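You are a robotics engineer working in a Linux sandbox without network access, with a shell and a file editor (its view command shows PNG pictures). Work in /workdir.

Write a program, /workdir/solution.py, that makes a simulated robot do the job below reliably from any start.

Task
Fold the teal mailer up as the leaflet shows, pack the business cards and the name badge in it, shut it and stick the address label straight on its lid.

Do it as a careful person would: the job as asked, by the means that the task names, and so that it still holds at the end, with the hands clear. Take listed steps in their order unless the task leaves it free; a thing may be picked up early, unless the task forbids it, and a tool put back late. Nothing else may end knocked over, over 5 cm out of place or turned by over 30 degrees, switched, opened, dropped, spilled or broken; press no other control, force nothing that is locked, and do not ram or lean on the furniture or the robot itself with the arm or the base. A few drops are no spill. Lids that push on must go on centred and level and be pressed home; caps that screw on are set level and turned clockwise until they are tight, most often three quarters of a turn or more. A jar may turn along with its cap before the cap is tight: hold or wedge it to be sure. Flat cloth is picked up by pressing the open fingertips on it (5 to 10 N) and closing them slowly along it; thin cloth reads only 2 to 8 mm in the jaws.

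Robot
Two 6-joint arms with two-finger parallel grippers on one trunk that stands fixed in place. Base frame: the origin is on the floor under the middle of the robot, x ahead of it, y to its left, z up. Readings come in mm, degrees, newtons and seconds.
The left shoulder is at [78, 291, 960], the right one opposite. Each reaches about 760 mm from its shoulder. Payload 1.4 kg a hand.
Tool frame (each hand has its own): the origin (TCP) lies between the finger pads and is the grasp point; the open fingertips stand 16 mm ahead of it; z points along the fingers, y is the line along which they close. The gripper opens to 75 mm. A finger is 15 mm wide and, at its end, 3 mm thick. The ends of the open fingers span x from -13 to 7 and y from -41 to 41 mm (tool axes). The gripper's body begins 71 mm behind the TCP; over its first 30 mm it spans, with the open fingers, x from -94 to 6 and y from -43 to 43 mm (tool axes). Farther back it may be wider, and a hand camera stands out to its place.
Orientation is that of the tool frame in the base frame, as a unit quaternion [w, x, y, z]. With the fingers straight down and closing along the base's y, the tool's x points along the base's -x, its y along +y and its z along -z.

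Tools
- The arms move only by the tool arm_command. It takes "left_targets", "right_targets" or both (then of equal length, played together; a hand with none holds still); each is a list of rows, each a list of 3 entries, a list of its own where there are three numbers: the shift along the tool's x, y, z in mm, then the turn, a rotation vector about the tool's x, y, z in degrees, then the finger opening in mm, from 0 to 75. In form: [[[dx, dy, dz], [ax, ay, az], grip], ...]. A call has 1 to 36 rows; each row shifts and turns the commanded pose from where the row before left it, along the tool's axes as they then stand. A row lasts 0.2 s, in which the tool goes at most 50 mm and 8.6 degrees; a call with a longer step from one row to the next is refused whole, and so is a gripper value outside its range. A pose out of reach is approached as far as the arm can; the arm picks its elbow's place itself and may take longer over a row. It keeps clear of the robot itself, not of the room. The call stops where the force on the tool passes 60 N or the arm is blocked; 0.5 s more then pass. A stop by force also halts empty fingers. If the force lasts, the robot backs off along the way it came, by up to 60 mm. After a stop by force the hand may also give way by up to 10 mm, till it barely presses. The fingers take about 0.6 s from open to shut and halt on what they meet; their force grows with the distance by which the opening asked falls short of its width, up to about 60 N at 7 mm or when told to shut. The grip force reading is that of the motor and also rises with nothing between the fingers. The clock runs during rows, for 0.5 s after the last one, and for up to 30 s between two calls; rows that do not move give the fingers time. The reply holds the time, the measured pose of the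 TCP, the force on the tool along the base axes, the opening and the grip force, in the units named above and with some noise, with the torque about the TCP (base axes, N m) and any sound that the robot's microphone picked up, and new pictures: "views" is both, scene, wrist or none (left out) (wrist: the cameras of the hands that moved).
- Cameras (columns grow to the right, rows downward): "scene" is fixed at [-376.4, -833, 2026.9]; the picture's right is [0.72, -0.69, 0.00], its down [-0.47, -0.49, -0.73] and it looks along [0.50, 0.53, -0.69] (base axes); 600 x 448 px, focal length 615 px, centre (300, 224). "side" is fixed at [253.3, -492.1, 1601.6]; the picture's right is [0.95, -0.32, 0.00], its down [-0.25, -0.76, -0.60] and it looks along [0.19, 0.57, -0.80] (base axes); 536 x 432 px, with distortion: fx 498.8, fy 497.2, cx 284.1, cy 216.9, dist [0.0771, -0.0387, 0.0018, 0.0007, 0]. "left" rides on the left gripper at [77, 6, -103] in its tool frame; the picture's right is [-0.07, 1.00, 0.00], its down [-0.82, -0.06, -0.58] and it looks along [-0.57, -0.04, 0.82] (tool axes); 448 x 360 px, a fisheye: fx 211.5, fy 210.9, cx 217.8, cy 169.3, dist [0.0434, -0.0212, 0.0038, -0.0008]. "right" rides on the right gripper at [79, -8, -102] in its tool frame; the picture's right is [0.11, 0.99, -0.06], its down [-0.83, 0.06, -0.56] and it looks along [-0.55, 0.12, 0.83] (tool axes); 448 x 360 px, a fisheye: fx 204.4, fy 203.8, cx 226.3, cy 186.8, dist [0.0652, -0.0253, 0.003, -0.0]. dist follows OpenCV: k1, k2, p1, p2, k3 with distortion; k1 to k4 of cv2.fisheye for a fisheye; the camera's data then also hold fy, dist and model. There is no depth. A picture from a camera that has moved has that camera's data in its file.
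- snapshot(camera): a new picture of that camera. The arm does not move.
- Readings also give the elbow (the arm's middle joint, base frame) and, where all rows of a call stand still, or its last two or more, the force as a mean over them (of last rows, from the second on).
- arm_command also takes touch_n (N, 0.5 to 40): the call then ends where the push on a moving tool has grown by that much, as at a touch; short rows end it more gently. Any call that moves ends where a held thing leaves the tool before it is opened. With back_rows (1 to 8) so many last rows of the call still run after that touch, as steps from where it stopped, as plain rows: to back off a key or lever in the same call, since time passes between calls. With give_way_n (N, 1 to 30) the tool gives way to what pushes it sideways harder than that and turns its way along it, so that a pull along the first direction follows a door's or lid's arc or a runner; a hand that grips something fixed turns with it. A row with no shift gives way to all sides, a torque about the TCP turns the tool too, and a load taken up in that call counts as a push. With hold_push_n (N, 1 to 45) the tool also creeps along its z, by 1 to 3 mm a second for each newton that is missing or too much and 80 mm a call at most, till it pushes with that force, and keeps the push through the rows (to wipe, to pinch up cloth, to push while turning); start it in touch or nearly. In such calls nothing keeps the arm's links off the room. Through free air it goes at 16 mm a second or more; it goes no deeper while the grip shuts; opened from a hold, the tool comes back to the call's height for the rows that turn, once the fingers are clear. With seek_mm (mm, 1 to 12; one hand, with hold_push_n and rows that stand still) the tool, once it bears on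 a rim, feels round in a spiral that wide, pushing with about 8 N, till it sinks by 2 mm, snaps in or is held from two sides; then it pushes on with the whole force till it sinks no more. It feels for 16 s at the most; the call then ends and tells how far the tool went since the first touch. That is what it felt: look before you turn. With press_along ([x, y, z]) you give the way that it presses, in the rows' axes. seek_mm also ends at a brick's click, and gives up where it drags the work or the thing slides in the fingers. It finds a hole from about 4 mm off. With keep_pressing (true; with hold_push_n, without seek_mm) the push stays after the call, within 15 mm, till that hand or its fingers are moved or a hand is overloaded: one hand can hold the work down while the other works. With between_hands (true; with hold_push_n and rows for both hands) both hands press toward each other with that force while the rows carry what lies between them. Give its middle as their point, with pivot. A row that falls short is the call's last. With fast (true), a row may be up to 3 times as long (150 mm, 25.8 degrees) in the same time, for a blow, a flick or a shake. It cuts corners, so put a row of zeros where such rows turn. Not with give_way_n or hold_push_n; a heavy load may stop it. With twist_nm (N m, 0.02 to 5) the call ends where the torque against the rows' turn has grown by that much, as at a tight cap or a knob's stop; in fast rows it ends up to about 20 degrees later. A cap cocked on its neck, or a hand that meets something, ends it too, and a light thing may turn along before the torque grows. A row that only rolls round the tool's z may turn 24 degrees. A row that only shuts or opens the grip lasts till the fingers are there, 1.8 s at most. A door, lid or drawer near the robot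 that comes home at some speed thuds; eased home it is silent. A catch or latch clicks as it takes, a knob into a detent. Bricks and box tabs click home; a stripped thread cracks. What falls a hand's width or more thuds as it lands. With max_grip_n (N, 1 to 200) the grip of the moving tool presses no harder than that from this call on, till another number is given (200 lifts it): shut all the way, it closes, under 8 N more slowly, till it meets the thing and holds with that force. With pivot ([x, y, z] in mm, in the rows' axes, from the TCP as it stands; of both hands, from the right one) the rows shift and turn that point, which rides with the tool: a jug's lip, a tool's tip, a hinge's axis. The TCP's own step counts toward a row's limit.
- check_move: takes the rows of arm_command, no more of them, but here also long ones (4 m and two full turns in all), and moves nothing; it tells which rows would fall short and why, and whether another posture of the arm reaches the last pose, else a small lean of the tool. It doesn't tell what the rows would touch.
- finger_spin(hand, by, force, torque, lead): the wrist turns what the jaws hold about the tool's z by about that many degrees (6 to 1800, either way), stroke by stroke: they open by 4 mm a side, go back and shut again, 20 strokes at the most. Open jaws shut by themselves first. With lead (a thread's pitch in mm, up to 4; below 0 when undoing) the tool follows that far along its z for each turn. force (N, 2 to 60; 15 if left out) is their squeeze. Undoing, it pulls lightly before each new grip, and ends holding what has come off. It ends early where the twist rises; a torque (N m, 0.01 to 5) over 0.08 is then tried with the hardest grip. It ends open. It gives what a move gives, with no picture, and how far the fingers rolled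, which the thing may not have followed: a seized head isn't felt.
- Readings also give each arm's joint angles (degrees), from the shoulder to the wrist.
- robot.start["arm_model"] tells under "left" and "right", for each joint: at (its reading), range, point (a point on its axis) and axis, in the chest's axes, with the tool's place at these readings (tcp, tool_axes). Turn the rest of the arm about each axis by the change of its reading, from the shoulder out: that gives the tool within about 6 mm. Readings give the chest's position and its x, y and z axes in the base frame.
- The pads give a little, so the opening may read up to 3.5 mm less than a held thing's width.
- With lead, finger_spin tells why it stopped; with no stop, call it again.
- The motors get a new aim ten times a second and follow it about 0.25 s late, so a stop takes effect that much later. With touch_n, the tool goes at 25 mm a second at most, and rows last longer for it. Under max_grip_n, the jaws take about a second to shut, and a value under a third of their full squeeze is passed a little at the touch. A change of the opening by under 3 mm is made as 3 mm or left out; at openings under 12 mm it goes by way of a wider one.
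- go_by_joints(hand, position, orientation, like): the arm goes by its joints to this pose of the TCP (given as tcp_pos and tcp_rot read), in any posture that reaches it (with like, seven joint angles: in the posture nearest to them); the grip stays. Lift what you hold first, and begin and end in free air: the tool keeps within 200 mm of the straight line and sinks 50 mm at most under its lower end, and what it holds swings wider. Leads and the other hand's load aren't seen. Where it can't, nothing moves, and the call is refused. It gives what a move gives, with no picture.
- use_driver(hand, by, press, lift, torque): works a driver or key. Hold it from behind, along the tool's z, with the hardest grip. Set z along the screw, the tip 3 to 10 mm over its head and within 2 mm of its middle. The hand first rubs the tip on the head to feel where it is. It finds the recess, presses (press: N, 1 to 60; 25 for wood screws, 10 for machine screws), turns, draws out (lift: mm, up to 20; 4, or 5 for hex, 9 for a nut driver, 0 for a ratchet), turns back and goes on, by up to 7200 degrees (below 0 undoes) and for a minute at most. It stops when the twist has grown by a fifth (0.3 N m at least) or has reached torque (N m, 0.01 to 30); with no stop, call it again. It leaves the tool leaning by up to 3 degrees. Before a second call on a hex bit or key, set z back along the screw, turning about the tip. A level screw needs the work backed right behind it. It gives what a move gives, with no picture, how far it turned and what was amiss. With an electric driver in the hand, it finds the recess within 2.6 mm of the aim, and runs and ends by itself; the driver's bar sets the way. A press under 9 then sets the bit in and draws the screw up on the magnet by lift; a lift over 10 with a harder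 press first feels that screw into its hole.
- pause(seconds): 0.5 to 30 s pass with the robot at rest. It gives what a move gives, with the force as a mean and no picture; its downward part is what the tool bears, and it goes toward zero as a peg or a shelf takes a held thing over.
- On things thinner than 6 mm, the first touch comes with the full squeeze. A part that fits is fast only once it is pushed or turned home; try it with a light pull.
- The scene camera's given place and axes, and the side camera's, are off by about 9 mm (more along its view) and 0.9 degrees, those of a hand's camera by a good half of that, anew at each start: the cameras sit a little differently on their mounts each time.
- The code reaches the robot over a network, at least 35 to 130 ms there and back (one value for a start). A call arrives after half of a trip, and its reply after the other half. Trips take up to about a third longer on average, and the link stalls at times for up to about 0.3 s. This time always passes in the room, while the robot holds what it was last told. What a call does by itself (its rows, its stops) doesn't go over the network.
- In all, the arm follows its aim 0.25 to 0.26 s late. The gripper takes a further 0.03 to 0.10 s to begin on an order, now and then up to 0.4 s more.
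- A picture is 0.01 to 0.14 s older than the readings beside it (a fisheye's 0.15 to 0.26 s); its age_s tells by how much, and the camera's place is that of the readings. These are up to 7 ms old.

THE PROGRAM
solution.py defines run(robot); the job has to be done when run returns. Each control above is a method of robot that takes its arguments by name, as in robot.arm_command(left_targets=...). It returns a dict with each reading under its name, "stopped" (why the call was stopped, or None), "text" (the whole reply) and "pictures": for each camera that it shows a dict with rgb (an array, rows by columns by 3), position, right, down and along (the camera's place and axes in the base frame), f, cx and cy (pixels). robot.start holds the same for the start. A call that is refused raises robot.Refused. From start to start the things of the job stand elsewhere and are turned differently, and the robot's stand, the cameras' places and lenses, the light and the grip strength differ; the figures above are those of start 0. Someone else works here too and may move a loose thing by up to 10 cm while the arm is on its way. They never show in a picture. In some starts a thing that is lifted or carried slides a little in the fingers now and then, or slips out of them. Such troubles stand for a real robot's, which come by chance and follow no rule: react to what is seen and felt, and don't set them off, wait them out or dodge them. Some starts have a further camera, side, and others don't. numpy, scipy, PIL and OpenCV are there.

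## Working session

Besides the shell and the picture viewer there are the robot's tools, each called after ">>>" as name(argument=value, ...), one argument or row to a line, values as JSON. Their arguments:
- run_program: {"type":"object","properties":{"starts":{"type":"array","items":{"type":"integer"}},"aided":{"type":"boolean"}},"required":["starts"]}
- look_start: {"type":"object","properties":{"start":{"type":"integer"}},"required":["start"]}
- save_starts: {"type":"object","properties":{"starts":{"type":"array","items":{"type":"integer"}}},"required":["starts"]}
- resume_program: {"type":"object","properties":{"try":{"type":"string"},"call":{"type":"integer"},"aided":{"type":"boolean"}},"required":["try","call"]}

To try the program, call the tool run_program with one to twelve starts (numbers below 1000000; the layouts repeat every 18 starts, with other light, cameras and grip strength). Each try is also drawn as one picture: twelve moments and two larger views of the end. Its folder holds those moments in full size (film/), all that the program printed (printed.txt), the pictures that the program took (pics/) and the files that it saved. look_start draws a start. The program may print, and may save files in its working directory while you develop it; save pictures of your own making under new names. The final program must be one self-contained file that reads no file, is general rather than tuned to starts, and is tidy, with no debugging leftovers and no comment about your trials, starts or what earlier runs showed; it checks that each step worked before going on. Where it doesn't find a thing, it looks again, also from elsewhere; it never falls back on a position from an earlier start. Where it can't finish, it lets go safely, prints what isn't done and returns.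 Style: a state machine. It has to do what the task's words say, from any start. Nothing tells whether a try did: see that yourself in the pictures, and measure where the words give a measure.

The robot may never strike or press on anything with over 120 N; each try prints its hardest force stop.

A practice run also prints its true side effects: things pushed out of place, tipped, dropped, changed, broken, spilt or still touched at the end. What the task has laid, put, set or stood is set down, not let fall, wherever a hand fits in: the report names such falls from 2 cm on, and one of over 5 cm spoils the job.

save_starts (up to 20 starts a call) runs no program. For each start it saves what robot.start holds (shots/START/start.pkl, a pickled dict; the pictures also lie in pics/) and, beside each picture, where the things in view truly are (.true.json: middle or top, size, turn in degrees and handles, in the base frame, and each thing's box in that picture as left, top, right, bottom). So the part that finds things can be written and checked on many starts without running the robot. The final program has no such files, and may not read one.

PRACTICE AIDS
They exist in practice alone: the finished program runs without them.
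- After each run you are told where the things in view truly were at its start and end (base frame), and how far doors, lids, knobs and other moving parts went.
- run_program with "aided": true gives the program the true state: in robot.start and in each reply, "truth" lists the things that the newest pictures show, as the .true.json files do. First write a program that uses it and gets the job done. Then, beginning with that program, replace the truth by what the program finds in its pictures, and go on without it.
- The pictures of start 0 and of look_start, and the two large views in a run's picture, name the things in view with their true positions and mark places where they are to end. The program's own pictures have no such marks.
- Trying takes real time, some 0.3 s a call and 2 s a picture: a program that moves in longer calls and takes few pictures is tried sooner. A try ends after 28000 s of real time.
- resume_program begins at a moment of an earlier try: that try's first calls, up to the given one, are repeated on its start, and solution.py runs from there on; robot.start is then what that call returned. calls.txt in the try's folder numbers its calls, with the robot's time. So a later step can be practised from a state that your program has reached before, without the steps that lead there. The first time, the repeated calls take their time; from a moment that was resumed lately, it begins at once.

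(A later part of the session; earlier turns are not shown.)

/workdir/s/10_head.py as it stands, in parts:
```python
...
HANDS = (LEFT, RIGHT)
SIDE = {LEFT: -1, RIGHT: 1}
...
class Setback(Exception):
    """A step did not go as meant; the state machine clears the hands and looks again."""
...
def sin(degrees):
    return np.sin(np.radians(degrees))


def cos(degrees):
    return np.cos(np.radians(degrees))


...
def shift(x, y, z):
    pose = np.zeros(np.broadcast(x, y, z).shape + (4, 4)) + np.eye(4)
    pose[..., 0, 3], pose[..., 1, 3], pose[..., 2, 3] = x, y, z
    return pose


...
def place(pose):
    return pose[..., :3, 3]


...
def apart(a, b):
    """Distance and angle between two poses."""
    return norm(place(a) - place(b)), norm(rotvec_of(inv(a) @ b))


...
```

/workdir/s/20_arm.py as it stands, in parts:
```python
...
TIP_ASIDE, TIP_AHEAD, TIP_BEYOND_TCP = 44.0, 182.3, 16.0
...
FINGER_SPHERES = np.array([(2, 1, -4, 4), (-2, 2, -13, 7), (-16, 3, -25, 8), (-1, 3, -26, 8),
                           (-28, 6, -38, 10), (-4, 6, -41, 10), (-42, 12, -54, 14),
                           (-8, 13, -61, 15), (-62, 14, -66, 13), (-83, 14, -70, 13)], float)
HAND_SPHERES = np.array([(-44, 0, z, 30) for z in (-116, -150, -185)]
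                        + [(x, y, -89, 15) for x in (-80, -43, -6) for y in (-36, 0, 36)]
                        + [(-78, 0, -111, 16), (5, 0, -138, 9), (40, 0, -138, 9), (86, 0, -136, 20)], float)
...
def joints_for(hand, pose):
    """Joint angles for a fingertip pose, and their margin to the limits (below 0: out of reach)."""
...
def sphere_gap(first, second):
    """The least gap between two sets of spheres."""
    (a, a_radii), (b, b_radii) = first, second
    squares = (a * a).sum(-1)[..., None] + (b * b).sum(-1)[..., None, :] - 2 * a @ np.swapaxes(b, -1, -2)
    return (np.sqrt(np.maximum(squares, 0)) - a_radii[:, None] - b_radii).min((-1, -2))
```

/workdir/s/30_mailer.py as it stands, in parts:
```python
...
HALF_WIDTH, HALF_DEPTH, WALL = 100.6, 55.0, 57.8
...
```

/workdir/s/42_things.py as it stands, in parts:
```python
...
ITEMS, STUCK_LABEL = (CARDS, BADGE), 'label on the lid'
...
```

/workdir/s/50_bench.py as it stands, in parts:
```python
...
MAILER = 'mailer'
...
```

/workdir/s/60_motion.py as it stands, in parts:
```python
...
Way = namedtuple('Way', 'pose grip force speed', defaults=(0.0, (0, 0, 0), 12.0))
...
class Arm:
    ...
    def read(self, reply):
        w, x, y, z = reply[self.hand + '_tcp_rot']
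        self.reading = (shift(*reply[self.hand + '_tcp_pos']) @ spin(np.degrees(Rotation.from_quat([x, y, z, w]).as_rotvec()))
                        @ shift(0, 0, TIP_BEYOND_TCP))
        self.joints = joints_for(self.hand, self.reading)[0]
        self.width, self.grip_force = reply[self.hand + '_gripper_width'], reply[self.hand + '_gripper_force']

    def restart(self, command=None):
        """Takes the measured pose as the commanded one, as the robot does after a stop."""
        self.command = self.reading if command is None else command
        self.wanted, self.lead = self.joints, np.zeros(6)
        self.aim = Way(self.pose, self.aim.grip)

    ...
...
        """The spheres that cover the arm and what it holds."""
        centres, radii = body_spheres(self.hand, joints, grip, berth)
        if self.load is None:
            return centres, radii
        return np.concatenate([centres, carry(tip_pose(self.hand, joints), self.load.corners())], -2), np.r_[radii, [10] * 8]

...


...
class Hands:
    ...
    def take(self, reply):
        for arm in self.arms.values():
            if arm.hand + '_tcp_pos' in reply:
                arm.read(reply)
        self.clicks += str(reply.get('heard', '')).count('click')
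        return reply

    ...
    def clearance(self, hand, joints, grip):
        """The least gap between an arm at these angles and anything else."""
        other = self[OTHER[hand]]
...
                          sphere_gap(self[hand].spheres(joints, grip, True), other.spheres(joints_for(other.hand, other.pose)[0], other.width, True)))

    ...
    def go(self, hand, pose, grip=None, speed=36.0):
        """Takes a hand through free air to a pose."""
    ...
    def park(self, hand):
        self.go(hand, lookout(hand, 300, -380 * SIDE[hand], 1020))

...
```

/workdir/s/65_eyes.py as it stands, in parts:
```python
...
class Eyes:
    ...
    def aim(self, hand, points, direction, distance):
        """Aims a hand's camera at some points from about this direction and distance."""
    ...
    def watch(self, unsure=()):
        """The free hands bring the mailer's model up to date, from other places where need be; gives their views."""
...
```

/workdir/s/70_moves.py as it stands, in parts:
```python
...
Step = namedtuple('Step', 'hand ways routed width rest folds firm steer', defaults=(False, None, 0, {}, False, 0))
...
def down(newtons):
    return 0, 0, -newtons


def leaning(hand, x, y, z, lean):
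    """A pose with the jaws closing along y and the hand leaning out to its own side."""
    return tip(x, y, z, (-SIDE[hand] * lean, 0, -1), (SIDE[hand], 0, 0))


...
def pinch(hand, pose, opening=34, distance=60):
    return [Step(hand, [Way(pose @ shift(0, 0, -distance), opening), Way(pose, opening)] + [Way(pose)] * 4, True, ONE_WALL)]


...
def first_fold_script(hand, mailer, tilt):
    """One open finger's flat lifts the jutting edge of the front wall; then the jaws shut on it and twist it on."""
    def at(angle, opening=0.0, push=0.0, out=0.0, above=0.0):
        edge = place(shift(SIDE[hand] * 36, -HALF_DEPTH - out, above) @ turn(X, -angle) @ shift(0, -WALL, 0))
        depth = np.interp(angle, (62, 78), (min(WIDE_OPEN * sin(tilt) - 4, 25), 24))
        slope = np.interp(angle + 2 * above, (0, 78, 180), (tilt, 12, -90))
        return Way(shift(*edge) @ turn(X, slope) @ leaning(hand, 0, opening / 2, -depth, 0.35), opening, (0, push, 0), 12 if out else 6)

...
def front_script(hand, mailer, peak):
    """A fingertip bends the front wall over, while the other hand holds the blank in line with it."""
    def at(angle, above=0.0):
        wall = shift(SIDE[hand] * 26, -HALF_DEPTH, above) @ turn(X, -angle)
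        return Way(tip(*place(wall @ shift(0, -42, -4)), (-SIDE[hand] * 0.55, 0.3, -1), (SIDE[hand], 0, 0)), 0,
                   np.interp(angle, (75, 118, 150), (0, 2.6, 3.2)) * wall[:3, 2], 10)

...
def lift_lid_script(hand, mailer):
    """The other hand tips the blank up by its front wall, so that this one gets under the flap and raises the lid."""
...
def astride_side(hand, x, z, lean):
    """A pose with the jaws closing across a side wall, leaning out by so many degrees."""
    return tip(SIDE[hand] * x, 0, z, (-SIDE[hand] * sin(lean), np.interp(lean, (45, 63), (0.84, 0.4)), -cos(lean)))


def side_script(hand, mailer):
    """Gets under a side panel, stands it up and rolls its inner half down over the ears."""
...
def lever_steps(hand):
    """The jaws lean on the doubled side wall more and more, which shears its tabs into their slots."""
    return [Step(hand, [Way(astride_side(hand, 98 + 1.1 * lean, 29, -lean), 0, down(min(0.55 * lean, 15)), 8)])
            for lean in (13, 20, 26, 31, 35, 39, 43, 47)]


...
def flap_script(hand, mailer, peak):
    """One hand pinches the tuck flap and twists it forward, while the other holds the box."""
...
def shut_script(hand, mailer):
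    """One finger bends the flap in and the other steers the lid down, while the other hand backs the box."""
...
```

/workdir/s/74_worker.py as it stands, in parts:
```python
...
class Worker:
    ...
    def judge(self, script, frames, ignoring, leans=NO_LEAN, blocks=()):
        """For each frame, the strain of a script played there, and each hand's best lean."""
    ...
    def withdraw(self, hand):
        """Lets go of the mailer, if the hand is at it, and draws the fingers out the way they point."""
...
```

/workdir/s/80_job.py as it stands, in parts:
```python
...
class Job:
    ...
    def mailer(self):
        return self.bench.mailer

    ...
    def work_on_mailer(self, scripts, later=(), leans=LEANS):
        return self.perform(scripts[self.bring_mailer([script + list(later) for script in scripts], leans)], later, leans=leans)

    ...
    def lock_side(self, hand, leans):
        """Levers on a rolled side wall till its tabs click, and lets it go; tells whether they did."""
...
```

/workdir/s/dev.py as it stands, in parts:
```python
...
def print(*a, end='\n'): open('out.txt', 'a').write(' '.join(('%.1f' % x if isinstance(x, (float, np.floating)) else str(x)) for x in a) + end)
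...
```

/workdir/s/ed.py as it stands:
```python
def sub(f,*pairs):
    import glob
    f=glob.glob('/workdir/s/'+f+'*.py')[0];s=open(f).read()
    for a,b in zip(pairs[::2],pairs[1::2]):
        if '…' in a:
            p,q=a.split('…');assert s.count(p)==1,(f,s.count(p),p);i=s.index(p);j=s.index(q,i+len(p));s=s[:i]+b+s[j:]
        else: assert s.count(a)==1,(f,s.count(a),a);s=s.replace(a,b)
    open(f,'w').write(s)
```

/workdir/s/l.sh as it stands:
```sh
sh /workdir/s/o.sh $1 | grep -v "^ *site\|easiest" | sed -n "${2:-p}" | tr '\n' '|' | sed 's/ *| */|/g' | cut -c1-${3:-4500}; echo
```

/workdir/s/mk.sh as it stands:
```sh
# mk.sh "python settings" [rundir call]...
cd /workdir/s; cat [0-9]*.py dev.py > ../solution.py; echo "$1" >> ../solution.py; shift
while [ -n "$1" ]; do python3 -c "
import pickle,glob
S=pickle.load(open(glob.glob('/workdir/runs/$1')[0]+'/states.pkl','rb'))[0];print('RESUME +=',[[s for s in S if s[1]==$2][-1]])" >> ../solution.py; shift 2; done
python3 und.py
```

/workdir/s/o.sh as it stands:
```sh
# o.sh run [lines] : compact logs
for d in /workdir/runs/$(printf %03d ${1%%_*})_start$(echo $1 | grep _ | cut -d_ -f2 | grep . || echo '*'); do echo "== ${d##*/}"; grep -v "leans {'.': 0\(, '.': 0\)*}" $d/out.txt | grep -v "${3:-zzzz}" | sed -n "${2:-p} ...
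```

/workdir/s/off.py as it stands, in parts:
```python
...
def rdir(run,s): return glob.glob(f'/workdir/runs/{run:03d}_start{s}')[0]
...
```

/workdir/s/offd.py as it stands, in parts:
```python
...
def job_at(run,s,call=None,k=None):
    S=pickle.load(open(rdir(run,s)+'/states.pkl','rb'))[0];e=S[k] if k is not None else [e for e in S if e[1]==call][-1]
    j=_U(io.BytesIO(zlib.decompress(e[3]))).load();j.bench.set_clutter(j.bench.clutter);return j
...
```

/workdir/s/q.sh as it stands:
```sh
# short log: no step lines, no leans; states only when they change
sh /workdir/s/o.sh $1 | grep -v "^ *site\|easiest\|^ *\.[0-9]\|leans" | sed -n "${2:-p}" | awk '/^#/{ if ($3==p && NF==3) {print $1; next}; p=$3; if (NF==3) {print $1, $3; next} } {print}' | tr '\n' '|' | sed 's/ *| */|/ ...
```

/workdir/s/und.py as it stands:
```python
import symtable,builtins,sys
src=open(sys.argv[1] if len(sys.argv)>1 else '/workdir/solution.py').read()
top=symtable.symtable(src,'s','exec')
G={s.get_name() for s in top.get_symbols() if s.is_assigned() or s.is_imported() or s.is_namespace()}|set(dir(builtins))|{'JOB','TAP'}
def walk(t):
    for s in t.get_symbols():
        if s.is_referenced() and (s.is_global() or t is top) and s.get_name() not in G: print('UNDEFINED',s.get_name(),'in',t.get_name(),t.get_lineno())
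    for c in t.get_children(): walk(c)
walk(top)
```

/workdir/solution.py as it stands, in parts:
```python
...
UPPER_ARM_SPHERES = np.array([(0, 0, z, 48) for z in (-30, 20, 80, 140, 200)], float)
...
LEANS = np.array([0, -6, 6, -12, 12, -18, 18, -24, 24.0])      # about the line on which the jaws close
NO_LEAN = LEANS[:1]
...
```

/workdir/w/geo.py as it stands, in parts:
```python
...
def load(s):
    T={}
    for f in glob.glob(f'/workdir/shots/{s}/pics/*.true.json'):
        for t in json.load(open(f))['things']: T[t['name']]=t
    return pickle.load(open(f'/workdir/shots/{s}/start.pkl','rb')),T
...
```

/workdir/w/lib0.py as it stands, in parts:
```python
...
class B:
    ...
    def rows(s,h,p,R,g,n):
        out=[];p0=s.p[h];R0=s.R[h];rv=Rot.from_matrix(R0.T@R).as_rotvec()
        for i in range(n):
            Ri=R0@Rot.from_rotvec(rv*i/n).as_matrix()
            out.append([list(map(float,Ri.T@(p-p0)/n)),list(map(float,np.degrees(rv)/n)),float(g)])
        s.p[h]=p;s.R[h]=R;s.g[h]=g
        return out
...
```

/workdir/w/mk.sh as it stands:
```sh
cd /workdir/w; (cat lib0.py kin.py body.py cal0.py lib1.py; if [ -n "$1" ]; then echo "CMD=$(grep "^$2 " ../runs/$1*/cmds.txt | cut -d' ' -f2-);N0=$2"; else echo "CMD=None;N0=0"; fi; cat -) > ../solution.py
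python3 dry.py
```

```bash
cd /workdir/s; grep -n "together(\|upper_arm\|, True)" [0-9]*.py | grep -v "Step(" | cut -c1-170; cat > /tmp/e.py <<'E'
from ed import sub
sub('20', "UPPER_ARM_SPHERES = np.array([(0, 0, z, 48) for z in (-30, 20, 80, 140, 200)], float)\n",
 "BERTH_SPHERES = {1: np.array([(0, 0, z, 52) for z in (-30, 20, 80, 140, 200)], float),     # kept free of the other arm\n                 2: np.array([(0, 0, z, 58) for z in (0, 50, 100, 150)], float)}\n",
 "def body_spheres(hand, joints, grip, upper_arm=False):", "def body_spheres(hand, joints, grip, berth=False):",
 "    if upper_arm:\n        parts.append((frames[..., 1, :, :], UPPER_ARM_SPHERES))\n",
 "    if berth:\n        parts += [(frames[..., link, :, :], balls) for link, balls in BERTH_SPHERES.items()]\n")
sub('60', "def spheres(self, joints, grip, upper_arm=False):", "def spheres(self, joints, grip, berth=False):",
 "body_spheres(self.hand, joints, grip, upper_arm)", "body_spheres(self.hand, joints, grip, berth)",
 "        self.load = None                        # the thing held, posed in the fingertips' frame\n",
 "        self.load = None                        # the thing held, posed in the fingertips' frame\n        self.adrift = False                     # after a row that fell short, its command is only roughly known\n",
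 "        before = {hand: self[hand].command for hand in steps}\n", "        sent = {hand: [self[hand].command] for hand in steps}\n",
 "                rows[hand].append(row)\n", "                rows[hand].append(row)\n                sent[hand].append(self[hand].command)\n",
 "            for hand, command in before.items():…        if 'left the tool' not in",
 """            for hand in steps:
                self[hand].restart(sent[hand][0])
            raise Setback(f'a move was refused: {refusal}') from refusal
        if not reply['stopped']:
            for shortfall in (reply[key] for key in reply if 'out of reach' in key):
                for hand in steps:
                    self[hand].restart(sent[hand][row_named(shortfall, len(origins))])
                    self[hand].adrift = True
                raise Setback('a pose was out of reach')
            return done
        for hand in HANDS:
            self[hand].restart()
""",
 "raise Setback(reply['stopped'] or 'a pose was out of reach')", "raise Setback(reply['stopped'])",
 "        row = [int(word) for word…\n    def together", "        return origins[row_named(reply['stopped'], len(origins))] + 1\n",
 "def lookout(hand, x, y, height):", '''def row_named(text, count):
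    """The index of the row that a reply's text names first."""
    numbers = [int(word) for word in text.split() if word.isdigit()] + [1]
    return min(numbers[0], count) - 1


def lookout(hand, x, y, height):''',
 "        spheres = self[hand].spheres(joints, grip)\n        return np.minimum(self.bench.clearance(*spheres),\n                          sphere_gap(spheres, other",
 "        return np.minimum(self.bench.clearance(*self[hand].spheres(joints, grip)),\n                          sphere_gap(self[hand].spheres(joints, grip, True), other",
 "    def make_way(self, hand, poses):", '''    def realign(self, hand):
        """Gives a hand in free air a known command again, in the usual posture, and parks it."""
        arm = self[hand]
        arm.restart()
        x, y, z, w = Rotation.from_matrix(arm.command[:3, :3]).as_quat()
        try:
            self.take(self.robot.go_by_joints(hand=hand, position=place(arm.command @ shift(0, 0, -TIP_BEYOND_TCP)).tolist(),
                                              orientation=[w, x, y, z], like=np.insert(arm.joints, 2, 0).tolist()))
        except self.robot.Refused as refusal:
            print(f'the {hand} hand goes on from where it reads: {refusal}')
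        arm.adrift = False
        self.park(hand)

    def make_way(self, hand, poses):''')
sub('74', "TIP_SPHERES = np.r_[0:4, 10:14]\n", "TIP_SPHERES = np.r_[0:4, 10:14]\nGRIPPER, BERTH = slice(2 * len(FINGER_SPHERES) + len(HAND_SPHERES)), slice(-sum(map(len, BERTH_SPHERES.values())), None)\n",
 "class Worker:", '''def crossing(script, frames):
    """For each frame, the strain of a gripper coming close to the other arm in a script."""
    latest, gaps = {}, np.inf
    for step in script:
        for way in (step.ways[0], step.ways[len(step.ways) // 2], step.ways[-1]):
            centres, radii = body_spheres(step.hand, joints_for(step.hand, frames @ way.pose)[0], way.grip, True)
            latest[step.hand] = [(centres[..., part, :], radii[part]) for part in (GRIPPER, BERTH)]
            for (gripper, _), (_, berth) in itertools.permutations(latest.values(), 2):
                gaps = np.minimum(gaps, sphere_gap(gripper, berth))
    return 2 * np.maximum(22 - gaps, 0)


class Worker:''',
 "+ 0.3 * abs(lean)", "+ 0.6 * abs(lean)",
 "        return self.judge(script, sites, (MAILER,) + ITEMS, leans, blocks)\n",
 "        strains, best = self.judge(script, sites, (MAILER,) + ITEMS, leans, blocks)\n        return strains + crossing(script, sites), best\n")
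sub('70', "[at(start, lift[0].grip, 0, 7, above) for above in (42, 20, 0)]", "[at(start, lift[0].grip, 0, *away) for away in ((14, 42), (14, 18), (8, 0))]")
sub('80', "                self.worker.withdraw(hand)\n", "                self.worker.withdraw(hand)\n            if self.hands[hand].adrift:\n                self.hands.realign(hand)\n")
E
PYTHONPATH=. python3 /tmp/e.py; cat > /tmp/a.py <<'E'
exec(open('offd.py').read())
for run,s in ((99,3),(99,1),(99,14),(98,16),(98,12),(99,9),(99,4)):
    S=pickle.load(open(rdir(run,s)+'/states.pkl','rb'))[0];o=[]
    for k,e in enumerate(S[:-1]):
        if e[2]==S[k+1][2] and (k+2>=len(S) or S[k+2][2]!=e[2]) and e[2] in ('lay_out_blank','fold_front','fold_flap','shut','fold_back'):
            m=job_at(run,s,k=k).mailer;P=job_at(run,s,k=k+1).mailer.pose
            f={'lay_out_blank':lambda h:first_fold_script(h,m,30),'fold_front':lambda h:front_script(h,m,149),'fold_flap':lambda h:flap_script(h,m,110),'shut':lambda h:shut_script(h,m),'fold_back':lambda h:lift_lid_script(h,m)}[e[2]]
            o.append('%s y%d %s'%(e[2][-5:],P[1,3],[int(crossing(f(h),P)) for h in HANDS]))
    print(s,*o)
E
python3 /tmp/a.py; sh l.sh 99_9 '/#352/,/#402/p' 2500
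```

```text
20_arm.py:92:def body_spheres(hand, joints, grip, upper_arm=False):
20_arm.py:98:    if upper_arm:
60_motion.py:65:    def spheres(self, joints, grip, upper_arm=False):
60_motion.py:67:        centres, radii = body_spheres(self.hand, joints, grip, upper_arm)
60_motion.py:183:    def together(self, plans):
60_motion.py:191:        self.together({hand: ways})
60_motion.py:239:                          sphere_gap(spheres, other.spheres(joints_for(other.hand, other.pose)[0], other.width, True)))
60_motion.py:301:        spheres = self[hand].spheres(joints_for(hand, poses)[0], WIDE_OPEN / 2, True)
60_motion.py:302:        if sphere_gap(spheres, other.spheres(other.joints, other.width, True)).min() < 25:
76_shove.py:79:            rooms = [sphere_gap(*(body_spheres(hand, joints_for(hand, tracks[hand])[0], 0, True) for hand in HANDS)) - 25]
76_shove.py:97:        hands.together({hand: [Way(poses[0]), Way(poses[0], force=down(bearing))] for hand, poses in tracks.items()})
76_shove.py:102:            hands.together({hand: [Way(poses[k], 0, urge[hand] + down(bearing) + squeeze * inward[hand]
76_shove.py:108:        hands.together({hand: [Way(poses[-1]), Way(shift(*(8 * UP - 6 * inward[hand])) @ poses[-1]),
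3 blank y-116 [0, 0] front y-165 [0, 0] _back y12 [0, 0]
1 blank y12 [0, 0] front y1 [0, 0] _back y7 [0, 0] _flap y-10 [0, 0] shut y-71 [0, 0]
14 blank y133 [0, 0] front y133 [0, 0] _back y109 [0, 0] _flap y26 [0, 0] shut y71 [0, 0]
16 blank y24 [0, 0] front y25 [0, 0] _back y5 [0, 0] _flap y-16 [0, 0] shut y-48 [0, 0]
12 blank y11 [0, 0] front y11 [0, 0] _back y30 [0, 0] _flap y-15 [0, 0] shut y-16 [7, 0]
9 blank y84 [0, 0] front y81 [0, 0] _back y43 [0, 0]
4 blank y-5 [0, 0] front y0 [0, 0] _back y11 [0, 0]
#352 t782 fold_sides|leans {'l': -12, 'r': -12}|.355 l e1,3,0 w1.4 M-1,3/0/0 lbe=98|.359 r e0,-1,-1 w0.0 M-1,3/0/0 lbe=98|.361 l e-1,-1,-2 w1.4 M-5,-2/0/14 lbe=98 lo=4|.363 r e1,-3,-4 w0.0 M-5,-2/0/14 lbe=98 lo=4 rfe=80|.365 l e-1,2,-2 w1.4 M-1,4/0/0 fr=89 lbe=98 rfe=84 ro=33 rt=7 ri=6|.368 r e-2,2,-1 w25.2 M-2,4/0/0 fr=88 lbe=98 rt=103 ri=49|.370 l e0,2,-1 w26.5 M-2,4/0/0 fr=88 lbe=98 rt=103 ri=49|.372 l e0,1,0 w26.5 M-2,4/0/0 fr=88 rt=103 ri=49|.374 r e-2,0,0 w7.5 M-2,2/0/0 fr=88 rt=75 ri=102|.376 r e-1,-1,-1 w6.8 M-2,2/0/0 fr=88 rt=74 ri=103|.378 r e-1,-1,-1 w5.4 M-3,3/0/2 fr=88 rt=72 ri=108|.380 r e-28,2,-2 w5.8 M-15,10/0/1 fr=88 rt=74 ri=106|.382 r e-46,5,-3 w6.1 M-26,12/0/1 fr=87 rt=75 ri=105|.384 r e-63,8,-5 w6.8 M-37,17/1/1 fr=86 rt=77 ri=104|.386 r e-75,12,-5 w7.1 M-44,22/1/2 fr=86 rt=78 ri=102|.388 r e-82,15,-4 w7.8 M-47,25/1/3 fr=85 rt=81 ri=100|.390 r e-91,20,-4 w8.5 M-51,31/1/4 fr=84 rt=83 ri=98|.392 r e-99,26,-3 w8.8 M-56,37/0/6 fr=84 ri=96|.394 r e-106,32,-2 w9.2 M-59,45/-1/7 fr=84 ri=96|.398 r e2,-3,-5 w26.9 M6,8/-12/0 fr=83 ba=83 rt=82 ri=97|T 475,95,744/-101 fr=83 ba=84 rfe=90 ro=90 rt=82 ri=97|#402 t850 fold_sides|
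```

```bash
cd /workdir/s; cat > /tmp/e.py <<'E'
from ed import sub
sub('70', "def leave_side(hand, opening):", '''def ridge_script(hand, push):
    """The flats of the open fingertips press on the top of a rolled side wall."""
    high, on = (leaning(hand, SIDE[hand] * 93, 0, WALL + above, 1.2) for above in (40, -2))
    return [Step(hand, [Way(high, 30), Way(on, 30), Way(on, 30, down(push)), Way(on, 30, down(push)), Way(on, 30), Way(high, 30, speed=20)], True)]


def leave_side(hand, opening):''')
sub('80', '''        """Levers on a rolled side wall till its tabs click, and lets it go; tells whether they did."""''', '''        """Levers on a rolled side wall till its tabs click, and lets it go."""''',
"            if home:\n", "            if home or apart(arm.pose, arm.aim.pose)[0] > 60:\n",
"        return self.hands.clicks > clicks\n", "",
"                leans = self.work_on_mailer([side_script…                self.eyes.watch([f'{hand} {part}'",
"""                clicks = self.hands.clicks
                if self.mailer[f'{hand} outer'] > 73:
                    self.work_on_mailer([ridge_script(hand, 20)], leans=NO_LEAN)
                else:
                    self.lock_side(hand, self.work_on_mailer([side_script(hand, self.mailer)], lever_steps(hand)[:3], LEANS[:3]))
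""",
"if clicked and self.mailer", "if self.hands.clicks > clicks and self.mailer")
E
PYTHONPATH=. python3 /tmp/e.py; cat > /tmp/a.py <<'E'
exec(open('offd.py').read())
m=job_at(99,3,221).mailer;print([crossing(front_script(h,m,149),m.pose) for h in HANDS])
E
python3 /tmp/a.py; sh mk.sh "VERBOSE=('fold_sides',);LIMIT=1;CHUNK=1;CHUNK_IF='len(script)==1 and len(script[0].ways)==6'" 099_start9 402 099_start17 162 099_start3 221
```

```text
[np.float64(0.0), np.float64(0.0)]
```

>>> resume_program(
  try="099_start9",
  call=402,
  aided=true,
)

```text
start 9: the program ran to its end; ended at 883 s after 23 calls; force stops 0; side effects: none; picture: runs/101_start9/film.png
truly, at the start (base frame, mm): teal mailer middle [445.0, 104.0, 743.0], turned -92.0 degrees; business cards middle [576.0, -151.0, 751.0], turned 20.0 degrees; teal mailer inside top [449.0, 104.0, 744.0], turned -92.0 degrees; name badge middle [704.0, -105.0, 750.0], turned -92.0 degrees; address label middle [589.0, 427.0, 818.0], turned -109.0 degrees; teal mailer front wall middle [361.0, 108.0, 743.0], turned to 0.0 degrees (shut 90.0, open 0.0); teal mailer left front ear middle [367.0, 230.0, 743.0], turned to -0.0 degrees (shut 90.0, open 0.0); teal mailer left outer wall middle [450.0, 234.0, 743.0], turned to 0.0 degrees (shut 90.0, open 0.0); teal mailer right front ear middle [358.0, -15.0, 743.0], turned to -0.0 degrees (shut 90.0, open 0.0); teal mailer left wall top middle [451.0, 266.0, 743.0], turned to 0.0 degrees (shut 90.0, open 0.0); teal mailer left inner wall middle [452.0, 296.0, 743.0], turned to 0.0 degrees (shut 90.0, open 0.0); name slat middle [558.0, -371.0, 758.0], turned -78.0 degrees; teal mailer right outer wall middle [440.0, -25.0, 743.0], turned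 to 0.0 degrees (shut 90.0, open 0.0); teal mailer back wall middle [529.0, 101.0, 743.0], turned to -0.0 degrees (shut 90.0, open 0.0); teal mailer left back ear middle [532.0, 224.0, 743.0], turned to 0.0 degrees (shut 90.0, open 0.0); teal mailer right wall top middle [439.0, -57.0, 743.0], turned to 0.0 degrees (shut 90.0, open 0.0)
truly, at the end (base frame, mm): teal mailer middle [496.0, 141.0, 743.0], turned -105.0 degrees; business cards middle [483.0, -231.0, 751.0], turned 11.0 degrees; teal mailer inside top [500.0, 140.0, 744.0], turned -105.0 degrees; name badge middle [570.0, -555.0, 750.0], turned -25.0 degrees; address label middle [589.0, 427.0, 818.0], turned -109.0 degrees; teal mailer tuck flap middle [539.0, 129.0, 934.0], turned to 0.8 degrees (shut 90.0, open 0.0); teal mailer right lid wing middle [519.0, 16.0, 856.0], turned to 0.3 degrees (shut 90.0, open 0.0); teal mailer lid middle [549.0, 126.0, 854.0], turned to 13.3 degrees (shut 90.0, open 0.0); teal mailer left lid wing middle [579.0, 236.0, 856.0], turned to 0.3 degrees (shut 90.0, open 0.0); teal mailer right wall top middle [470.0, 45.0, 802.0], turned to 84.3 degrees (shut 90.0, open 0.0); teal mailer right front ear middle [437.0, 55.0, 773.0], turned to 89.7 degrees (shut 90.0, open 0.0); teal mailer right inner wall middle [471.0, 48.0, 773.0], turned to 95.0 degrees (shut 90.0, open 0.0); teal mailer right outer wall middle [469.0, 43.0, 772.0], turned to 89.5 degrees (shut 90.0, open 0.0); teal mailer right back ear middle [503.0, 37.0, 773.0], turned to 89.6 degrees (shut 90.0, open 0.0); teal mailer left front ear middle [489.0, 246.0, 773.0], turned to 86.8 degrees (shut 90.0, open 0.0); teal mailer front wall middle [440.0, 156.0, 772.0], turned to 83.5 degrees (shut 90.0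, open 0.0)
truly, parts that move: teal mailer front wall turns from 90 (shut) to 0 (open) degrees: 0 at the start, 0 to 143.9 on the way, 83.5 at the end; teal mailer left front ear turns from 90 (shut) to 0 (open) degrees: -0 at the start, -12.4 to 148.7 on the way, 86.8 at the end; teal mailer left outer wall turns from 90 (shut) to 0 (open) degrees: 0 at the start, 0 to 3.6 on the way, 0.1 at the end; teal mailer right front ear turns from 90 (shut) to 0 (open) degrees: -0 at the start, -12.4 to 135.1 on the way, 89.7 at the end; teal mailer left wall top turns from 90 (shut) to 0 (open) degrees: 0 at the start, -0.2 to 1.4 on the way, 0.7 at the end; teal mailer left inner wall turns from 90 (shut) to 0 (open) degrees: 0 at the start, 0 to 1.2 on the way, 0.8 at the end; teal mailer right outer wall turns from 90 (shut) to 0 (open) degrees: 0 at the start, 0 to 90.5 on the way, 89.5 at the end; teal mailer back wall turns from 90 (shut) to 0 (open) degrees: -0 at the start, -0 to 144 on the way, 83.6 at the end
```

```bash
cd /workdir/s; sh l.sh 101_9 p 2500
```

```text
== 101_start9|#402 t850 fold_sides|.406 r e0,-3,-4 w30.3 M-2,0/0/0 rt=82 ri=97|.408 r e-6,5,9 w30.3 M-8,7/0/0 rt=82 ri=98|.410 r e35,-25,-54 w30.3 M-45,9/-4/0 rt=84 ri=95|.412 r e35,-25,-54 w30.3 M-45,9/-4/0 rt=84 ri=95|.414 r e4,-4,-10 w30.3 M-45,9/-4/0 rt=84 ri=95|.416 r e1,0,-4 w30.3 M-45,9/-4/0 rt=84 ri=95|T 492,136,744/-106 fr=84 ba=84 LID=13 lfe=87 lbe=102 rfe=90 rbe=90 ro=90 rt=84 ri=95|T 492,136,744/-106|#425 t883 fold_sides|#425 t883 real 24 cpu 4|
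```

```bash
cd /workdir/s; cat > /tmp/e.py <<'E'
from ed import sub
sub('70', "def ridge_script(hand, push):…def on_lid", '''def leave_side(hand, opening):
    return [Step(hand, [Way(astride_side(hand, 98, 34, 0), opening), Way(shift(0, -22, 0) @ astride_side(hand, 98, 90, 0), opening, speed=18)])]


def straddle_side(hand):
    return [Step(hand, leave_side(hand, 32)[0].ways[::-1], True)]


''')
sub('80', "                if self.mailer[f'{hand} outer'] > 73:…                self.eyes.watch([f'{hand} {part}'",
"""                script = straddle_side(hand) if self.mailer[f'{hand} outer'] > 73 else side_script(hand, self.mailer)
                self.lock_side(hand, self.work_on_mailer([script], lever_steps(hand)[:3], LEANS[:3]))
""", "apart(arm.pose, arm.aim.pose)[0] > 60", "apart(arm.pose, arm.aim.pose)[0] > 90")
E
PYTHONPATH=. python3 /tmp/e.py; sh mk.sh "VERBOSE=('fold_sides',);LIMIT=1" 099_start9 402 099_start17 162 099_start3 221; for r in 99_1 99_14 98_16; do sh l.sh $r '/fold_sides/,/pack/p' 9000 | tr '|' '\n' | grep -E "w[5-9]\.|click" | sed -E 's/ (fr|ba|lbe|rbe|rfe|lfe|LID)=[0-9]+//g; s/heard: //' | tr '\n' '|'; echo; done
```

```text
.334 r e-5,2,1 w8.2 M-5,2/1/1 rt=76 ri=100|.336 r e-1,1,0 w5.5 M-4,3/1/2 rt=74 ri=106|.338 r e-25,4,-1 w6.2 M-10,7/2/1 rt=78 ri=102|.340 r e-39,4,-4 w7.8 M-17,9/2/0 rt=83 ri=98|!#341 click, click|.342 r e-45,4,-5 w9.8 M-17,9/2/0|.375 l e5,3,3 w8.6 M4,0/0/1 lt=76 li=99 rt=96|.377 l e3,1,2 w7.0 M3,0/-1/0 lt=74 li=103 rt=96|.379 l e3,1,2 w6.2 M3,0/-1/1 lt=74 li=104 rt=96|.381 l e31,4,2 w5.9 M18,7/0/0 lt=77 li=104 rt=96|.383 l e47,6,0 w6.6 M27,11/0/0 lt=79 li=101 rt=96|.385 l e60,9,-1 w7.8 M35,14/1/0 lt=83 li=98 rt=96|!#386 click, click|
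.326 r e-5,4,5 w8.6 M-3,4/1/1 lw=-12 rt=77 ri=98|.328 r e-2,2,3 w7.4 M-1,5/1/0 rt=75 ri=101|.330 r e-2,2,3 w7.2 M-1,5/1/0 rt=74 ri=102|.332 r e-1,2,3 w7.0 M-1,5/1/0 rt=74 ri=103|.334 r e-23,5,1 w6.7 M-8,11/1/0 lw=-12 rt=76 ri=104|.336 r e-30,5,-1 w8.6 M-9,11/1/0 lw=-12 rt=83 ri=97|!#337 click, click|.370 l e5,5,5 w8.9 M4,5/-1/1 lw=-12 lt=77 li=97 rt=96|.372 l e4,4,5 w7.7 M5,5/-1/0 lw=-12 lt=76 li=100 rt=96|.374 l e2,3,4 w7.2 M3,6/-1/0 lw=-12 lt=75 li=102 rt=96|.376 l e0,1,2 w6.7 M0,6/-1/1 lw=-12 lt=74 li=103 rt=96|.378 l e21,3,1 w7.0 M9,9/-1/0 lw=-12 lt=77 li=103 rt=96|.380 l e29,3,-1 w9.1 M9,9/-1/0 lw=-12 rt=96|!#381 click, click|
.351 r e-4,3,7 w9.0 M-4,4/1/1 rt=78|.353 r e-3,3,7 w7.3 M-4,4/1/0 rt=75 ri=101|.355 r e-3,4,8 w6.8 M-3,6/1/1 rt=74 ri=103|.357 r e0,0,5 w6.1 M-1,5/0/1 rt=74 ri=104|.359 r e-17,3,4 w7.3 M-3,8/2/0 rt=81 ri=100|!#360 click, click|.361 r e-23,3,3 w9.5 M-3,8/2/0|.394 l e2,-1,0 w5.8 M3,-1/0/2 lt=72 li=109 rt=96|.396 l e21,1,0 w7.3 M8,3/-1/0 lt=77 li=103 rt=96|.398 l e33,2,-3 w8.8 M14,5/-1/0 lt=83 li=98 rt=96|!#399 click, click|
```

>>> resume_program(
  try="099_start9",
  call=402,
  aided=true,
)

```text
start 9: the program ran to its end; ended at 883 s after 21 calls; force stops 0; side effects: none; picture: runs/102_start9/film.png
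truly, at the start (base frame, mm): teal mailer middle [445.0, 104.0, 743.0], turned -92.0 degrees; business cards middle [576.0, -151.0, 751.0], turned 20.0 degrees; teal mailer inside top [449.0, 104.0, 744.0], turned -92.0 degrees; name badge middle [704.0, -105.0, 750.0], turned -92.0 degrees; address label middle [589.0, 427.0, 818.0], turned -109.0 degrees; teal mailer front wall middle [361.0, 108.0, 743.0], turned to 0.0 degrees (shut 90.0, open 0.0); teal mailer left front ear middle [367.0, 230.0, 743.0], turned to -0.0 degrees (shut 90.0, open 0.0); teal mailer left outer wall middle [450.0, 234.0, 743.0], turned to 0.0 degrees (shut 90.0, open 0.0); teal mailer right front ear middle [358.0, -15.0, 743.0], turned to -0.0 degrees (shut 90.0, open 0.0); teal mailer left wall top middle [451.0, 266.0, 743.0], turned to 0.0 degrees (shut 90.0, open 0.0); teal mailer left inner wall middle [452.0, 296.0, 743.0], turned to 0.0 degrees (shut 90.0, open 0.0); name slat middle [558.0, -371.0, 758.0], turned -78.0 degrees; teal mailer right outer wall middle [440.0, -25.0, 743.0], turned to 0.0 degrees (shut 90.0, open 0.0); teal mailer back wall middle [529.0, 101.0, 743.0], turned to -0.0 degrees (shut 90.0, open 0.0); teal mailer left back ear middle [532.0, 224.0, 743.0], turned to 0.0 degrees (shut 90.0, open 0.0); teal mailer right wall top middle [439.0, -57.0, 743.0], turned to 0.0 degrees (shut 90.0, open 0.0)
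truly, at the end (base frame, mm): teal mailer middle [493.0, 131.0, 743.0], turned -105.0 degrees; business cards middle [483.0, -231.0, 751.0], turned 11.0 degrees; teal mailer inside top [497.0, 130.0, 744.0], turned -105.0 degrees; name badge middle [570.0, -555.0, 750.0], turned -25.0 degrees; address label middle [589.0, 427.0, 818.0], turned -109.0 degrees; teal mailer tuck flap middle [525.0, 122.0, 933.0], turned to 0.8 degrees (shut 90.0, open 0.0); teal mailer left lid wing middle [569.0, 228.0, 856.0], turned to 0.3 degrees (shut 90.0, open 0.0); teal mailer lid middle [539.0, 118.0, 854.0], turned to 13.2 degrees (shut 90.0, open 0.0); teal mailer right lid wing middle [509.0, 8.0, 856.0], turned to 0.3 degrees (shut 90.0, open 0.0); teal mailer right wall top middle [467.0, 35.0, 801.0], turned to 89.1 degrees (shut 90.0, open 0.0); teal mailer front wall middle [439.0, 146.0, 772.0], turned to 86.9 degrees (shut 90.0, open 0.0); teal mailer right front ear middle [436.0, 44.0, 772.0], turned to 89.5 degrees (shut 90.0, open 0.0); teal mailer left front ear middle [488.0, 235.0, 772.0], turned to 86.7 degrees (shut 90.0, open 0.0); teal mailer right inner wall middle [467.0, 38.0, 773.0], turned to 91.4 degrees (shut 90.0, open 0.0); teal mailer right outer wall middle [466.0, 33.0, 772.0], turned to 89.5 degrees (shut 90.0, open 0.0); teal mailer left back ear middle [550.0, 214.0, 772.0], turned to 98.0 degrees (shut 90.0, open 0.0)
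truly, parts that move: teal mailer front wall turns from 90 (shut) to 0 (open) degrees: 0 at the start, 0 to 86.9 on the way, 86.9 at the end; teal mailer left front ear turns from 90 (shut) to 0 (open) degrees: -0 at the start, -0 to 86.8 on the way, 86.7 at the end; teal mailer left outer wall turns from 90 (shut) to 0 (open) degrees: 0 at the start, 0 to 0 on the way, 0 at the end; teal mailer right front ear turns from 90 (shut) to 0 (open) degrees: -0 at the start, -0 to 90 on the way, 89.5 at the end; teal mailer left wall top turns from 90 (shut) to 0 (open) degrees: 0 at the start, 0 to 0 on the way, 0 at the end; teal mailer left inner wall turns from 90 (shut) to 0 (open) degrees: 0 at the start, 0 to 0 on the way, 0 at the end; teal mailer right outer wall turns from 90 (shut) to 0 (open) degrees: 0 at the start, 0 to 90.5 on the way, 89.5 at the end; teal mailer back wall turns from 90 (shut) to 0 (open) degrees: -0 at the start, -0 to 87.2 on the way, 87.2 at the end
```

```bash
cd /workdir/s; sh l.sh 102_9 p 2500
```

```text
== 102_start9|#402 t850 fold_sides|.407 r e3,-4,-5 w32.3 M-2,0/0/0 rt=82 ri=97|.409 r e2,-4,-7 w5.4 M0,1/0/1 rt=84 ri=96|.411 r e-27,-2,-4 w6.1 M-14,8/-1/2 rt=87|!#412 heard: click, click|.413 r e-49,1,-7 w6.5 M-29,11/-1/1 rt=88|.415 r e-70,4,-12 w6.5 M-44,17/-2/0 rt=88|.419 r e-1,0,-2 w25.2 M6,5/-4/0 fr=87 ba=87 rt=89|T 489,126,744/-106 fr=87 ba=88 LID=13 lfe=87 lbe=98 rfe=90 rbe=91 ro=90 rt=89 ri=91|#423 t883 fold_sides|#423 t883 real 36 cpu 3|
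```

```bash
cd /workdir/s; cat > /tmp/e.py <<'E'
from ed import sub
sub('70', "    def under(angle, out=0.0):…    if mailer[f'{hand} outer'] < 35:", '''    def outer_tip_at(x, z, lean, opening):
        return Way(astride_side(hand, x - opening / 2 * cos(lean), z + opening / 2 * sin(lean), lean), opening)

    def under(angle, out=0.0):
        return outer_tip_at(103 + out + radius * cos(angle), radius * sin(angle), np.interp(angle, (40, 75), (63, 50)), gape)

    def fork(lean, opening, z, inward, downward):
        return [outer_tip_at(102, z, lean, opening)._replace(force=(-s * inward, 0, -downward), speed=8)] * 3

    curled = mailer[f'{hand} top'] + mailer[f'{hand} inner'] > 60
    steps, start, (radius, gape) = pinch(other, wall), 40, (44, 54) if curled else (95, 0)
''', "        start, radius = max(mailer[f'{hand} outer'] - 28, 20), 44\n        steps += [Step(hand, [under(start, 45), under(start)], True)]",
"        start = mailer[f'{hand} outer'] - 18\n        steps += [Step(hand, [under(start, 55), under(start)], True)]")
E
PYTHONPATH=. python3 /tmp/e.py; sh mk.sh "VERBOSE=1;LIMIT=1" 090_start16 406 099_start17 162 099_start3 221 099_start4 467; sh q.sh 90_16 '/#406/q;/#3[0-9][0-9].*sides/,$p' 500;  sh l.sh 99_4 '/#443/,/#467/p' 1500
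```

```text
#355 fold_sides|T 392,0/-82 ba=92|#366|!#384 heard: click, click|T 392,1/-81 fr=88 lo=8 ro=90 rt=96 ri=85|#392|fold_sides: the left hand does not hold what it should|

#443 t1050 fold_sides|leans {'r': -18, 'l': -6}|.448 l e-1,-2,0 w1.4 M0,-2/1/0|.452 r e0,-1,-1 w0.0 M1,-2/0/0|.454 l e-3,-2,0 w1.4 M-4,-4/0/14 lo=3|.456 r e-1,-1,-1 w0.0 M-4,-4/0/14 lo=3 rfe=90|.458 l e-3,-2,0 w1.4 M0,-1/0/0 fr=89 rfe=90 ro=36 rt=7 ri=6|.461 r e-5,9,19 w27.6 M-2,3/1/0 fr=89 rbe=90 rw=58 rt=15 ri=112|.463 l e-3,-3,1 w26.5 M-10,5/0/0 fr=87 ba=68 rfe=90 rbe=90 rw=58 rt=16 ri=111|.465 l e-1,-3,1 w26.5 M-10,5/0/0 fr=87 ba=69 rfe=90 rbe=90 rw=58 rt=16 ri=111|.467 r e-19,10,20 w20.0 M-13,6/0/0 fr=87 ba=69 rfe=93 rbe=90 rw=58 rt=19 ri=114|fold_sides: the right hand does not hold what it should|#467 t1088 fold_sides|
```

>>> resume_program(
  try="090_start16",
  call=406,
  aided=true,
)

```text
start 16: the program ran to its end; ended at 1111 s after 55 calls; force stops 0; side effects: none; picture: runs/103_start16/film.png
truly, at the start (base frame, mm): teal mailer middle [382.0, -102.0, 749.0], turned -94.0 degrees; business cards middle [408.0, -388.0, 757.0], turned -72.0 degrees; teal mailer inside top [386.0, -102.0, 750.0], turned -94.0 degrees; name badge middle [514.0, -302.0, 756.0], turned -98.0 degrees; address label middle [452.0, 235.0, 823.0], turned -63.0 degrees; teal mailer left front ear middle [309.0, 27.0, 749.0], turned to -0.0 degrees (shut 90.0, open 0.0); teal mailer right wall top middle [370.0, -262.0, 749.0], turned to 0.0 degrees (shut 90.0, open 0.0); teal mailer right inner wall middle [368.0, -293.0, 749.0], turned to 0.0 degrees (shut 90.0, open 0.0); teal mailer right front ear middle [291.0, -218.0, 749.0], turned to -0.0 degrees (shut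 90.0, open 0.0); teal mailer right outer wall middle [373.0, -231.0, 749.0], turned to 0.0 degrees (shut 90.0, open 0.0); teal mailer front wall middle [299.0, -95.0, 749.0], turned to 0.0 degrees (shut 90.0, open 0.0); teal mailer left outer wall middle [392.0, 28.0, 749.0], turned to 0.0 degrees (shut 90.0, open 0.0); teal mailer left wall top middle [394.0, 59.0, 749.0], turned to 0.0 degrees (shut 90.0, open 0.0); teal mailer right back ear middle [456.0, -230.0, 749.0], turned to 0.0 degrees (shut 90.0, open 0.0); teal mailer left inner wall middle [397.0, 90.0, 749.0], turned to 0.0 degrees (shut 90.0, open 0.0); teal mailer left back ear middle [474.0, 14.0, 749.0], turned to 0.0 degrees (shut 90.0, open 0.0)
truly, at the end (base frame, mm): teal mailer middle [385.0, -39.0, 749.0], turned -80.0 degrees; business cards middle [538.0, -432.0, 757.0], turned -14.0 degrees; teal mailer inside top [389.0, -38.0, 750.0], turned -80.0 degrees; name badge middle [338.0, -414.0, 756.0], turned 158.0 degrees; address label middle [452.0, 235.0, 823.0], turned -63.0 degrees; teal mailer tuck flap middle [436.0, -30.0, 941.0], turned to 1.3 degrees (shut 90.0, open 0.0); teal mailer right lid wing middle [459.0, -141.0, 862.0], turned to -0.8 degrees (shut 90.0, open 0.0); teal mailer lid middle [438.0, -29.0, 861.0], turned to 0.9 degrees (shut 90.0, open 0.0); teal mailer left lid wing middle [417.0, 83.0, 862.0], turned to 0.1 degrees (shut 90.0, open 0.0); teal mailer right wall top middle [403.0, -136.0, 807.0], turned to 95.5 degrees (shut 90.0, open 0.0); teal mailer left wall top middle [368.0, 58.0, 807.0], turned to 96.8 degrees (shut 90.0, open 0.0); teal mailer right inner wall middle [403.0, -133.0, 778.0], turned to 84.5 degrees (shut 90.0, open 0.0); teal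 mailer right outer wall middle [403.0, -138.0, 778.0], turned to 89.6 degrees (shut 90.0, open 0.0); teal mailer right front ear middle [372.0, -141.0, 777.0], turned to 89.5 degrees (shut 90.0, open 0.0); teal mailer right back ear middle [433.0, -130.0, 776.0], turned to 89.5 degrees (shut 90.0, open 0.0); teal mailer front wall middle [331.0, -49.0, 778.0], turned to 89.3 degrees (shut 90.0, open 0.0)
truly, parts that move: teal mailer left front ear turns from 90 (shut) to 0 (open) degrees: -0 at the start, -20.8 to 155.9 on the way, 89.5 at the end; teal mailer right wall top turns from 90 (shut) to 0 (open) degrees: 0 at the start, -0.1 to 102.8 on the way, 95.5 at the end; teal mailer right inner wall turns from 90 (shut) to 0 (open) degrees: 0 at the start, 0 to 104.5 on the way, 84.5 at the end; teal mailer right front ear turns from 90 (shut) to 0 (open) degrees: -0 at the start, -20.8 to 149.2 on the way, 89.5 at the end; teal mailer right outer wall turns from 90 (shut) to 0 (open) degrees: 0 at the start, -0.1 to 90.5 on the way, 89.6 at the end; teal mailer front wall turns from 90 (shut) to 0 (open) degrees: 0 at the start, 0 to 146.5 on the way, 89.3 at the end; teal mailer left outer wall turns from 90 (shut) to 0 (open) degrees: 0 at the start, -0.3 to 90.5 on the way, 89.6 at the end; teal mailer left wall top turns from 90 (shut) to 0 (open) degrees: 0 at the start, -0.3 to 102.7 on the way, 96.8 at the end
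```

```bash
cd /workdir/s; sh l.sh 103_16 p 2500
```

```text
== 103_start16|#406 t1012 fold_sides|T 415,-48,748/-86 fr=90 ba=90 lfe=99 lbe=95 lo=48 lt=48 li=18 rfe=90 rbe=90 ro=90 rt=96 ri=84|T 415,-49,748/-86|.419 l e-1,1,-1 w1.4 M-1,2/1/0 lfe=90 lbe=90 lt=48 li=18|.421 l e-4,0,-3 w1.4 M-32,-33/5/1 lfe=90 lbe=90 lt=48 li=18|.423 l e0,-1,0 w26.4 M-31,-33/5/0 lfe=90 lbe=90 lt=48 li=18|T 379,-21,748/-82|.432 r e0,0,-3 w1.4 M2,-1/0/0 rt=96 ri=84|.435 l e0,1,0 w54.1 M2,-1/0/0 lfe=90 lbe=90 lo=56 lt=57 li=19 rt=96 ri=84|.437 r e2,0,-4 w1.4 M2,-1/0/0 lfe=90 lbe=90 lo=56 lt=57 li=19 rt=96 ri=84|.439 l e3,1,-1 w25.3 M2,-1/0/0 lfe=90 lbe=90 lt=103 li=49 rt=96 ri=84|.441 r e-1,2,-1 w26.4 M2,-1/0/0 lfe=90 lbe=90 lt=103 li=48 rt=96 ri=84|.443 r e-1,1,0 w26.4 M2,-1/0/0 lfe=90 lbe=90 lt=103 li=48 rt=96|.445 l e0,0,1 w5.8 M2,-1/0/2 lfe=90 lbe=90 lt=75 li=106 rt=96|.447 l e22,3,0 w7.1 M9,7/0/0 lfe=90 lbe=90 lt=80 li=100 rt=96|.449 l e33,3,-2 w8.8 M13,8/1/0 lfe=90 lbe=90 rt=96|!#450 heard: click, click|.451 l e45,4,-3 w10.4 M19,11/1/0 lfe=90 lbe=90 lt=92 li=89 rt=96|.453 l e50,4,-3 w12.8 M19,11/1/0 lfe=90 lbe=90 lt=97 li=84 rt=96|.457 l e-1,0,0 w30.9 M1,3/2/0 lfe=90 lbe=90 lt=97 li=84 rt=96|T 389,-33,748/-79 lo=90 lt=97 li=93|#461 t1111 fold_sides|#461 t1111 real 118 cpu 12|
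```

```bash
cd /workdir/s; sed -i "s/mailer\[f'{hand} inner'\] > 60/mailer[f'{hand} inner'] > 40/" 70_moves.py; sh mk.sh "VERBOSE=1;LIMIT=1;PATCH='''
try: JOB.hands.follow(RIGHT,[Way(shift(500,0,0)@JOB.hands[RIGHT].pose,75,speed=30)])
except Setback as e: print(e); JOB.free_hands()
for h in HANDS: print(apart(JOB.hands[h].command,JOB.hands[h].reading))
'''" 099_start3 221
```

```text
(no output)
```

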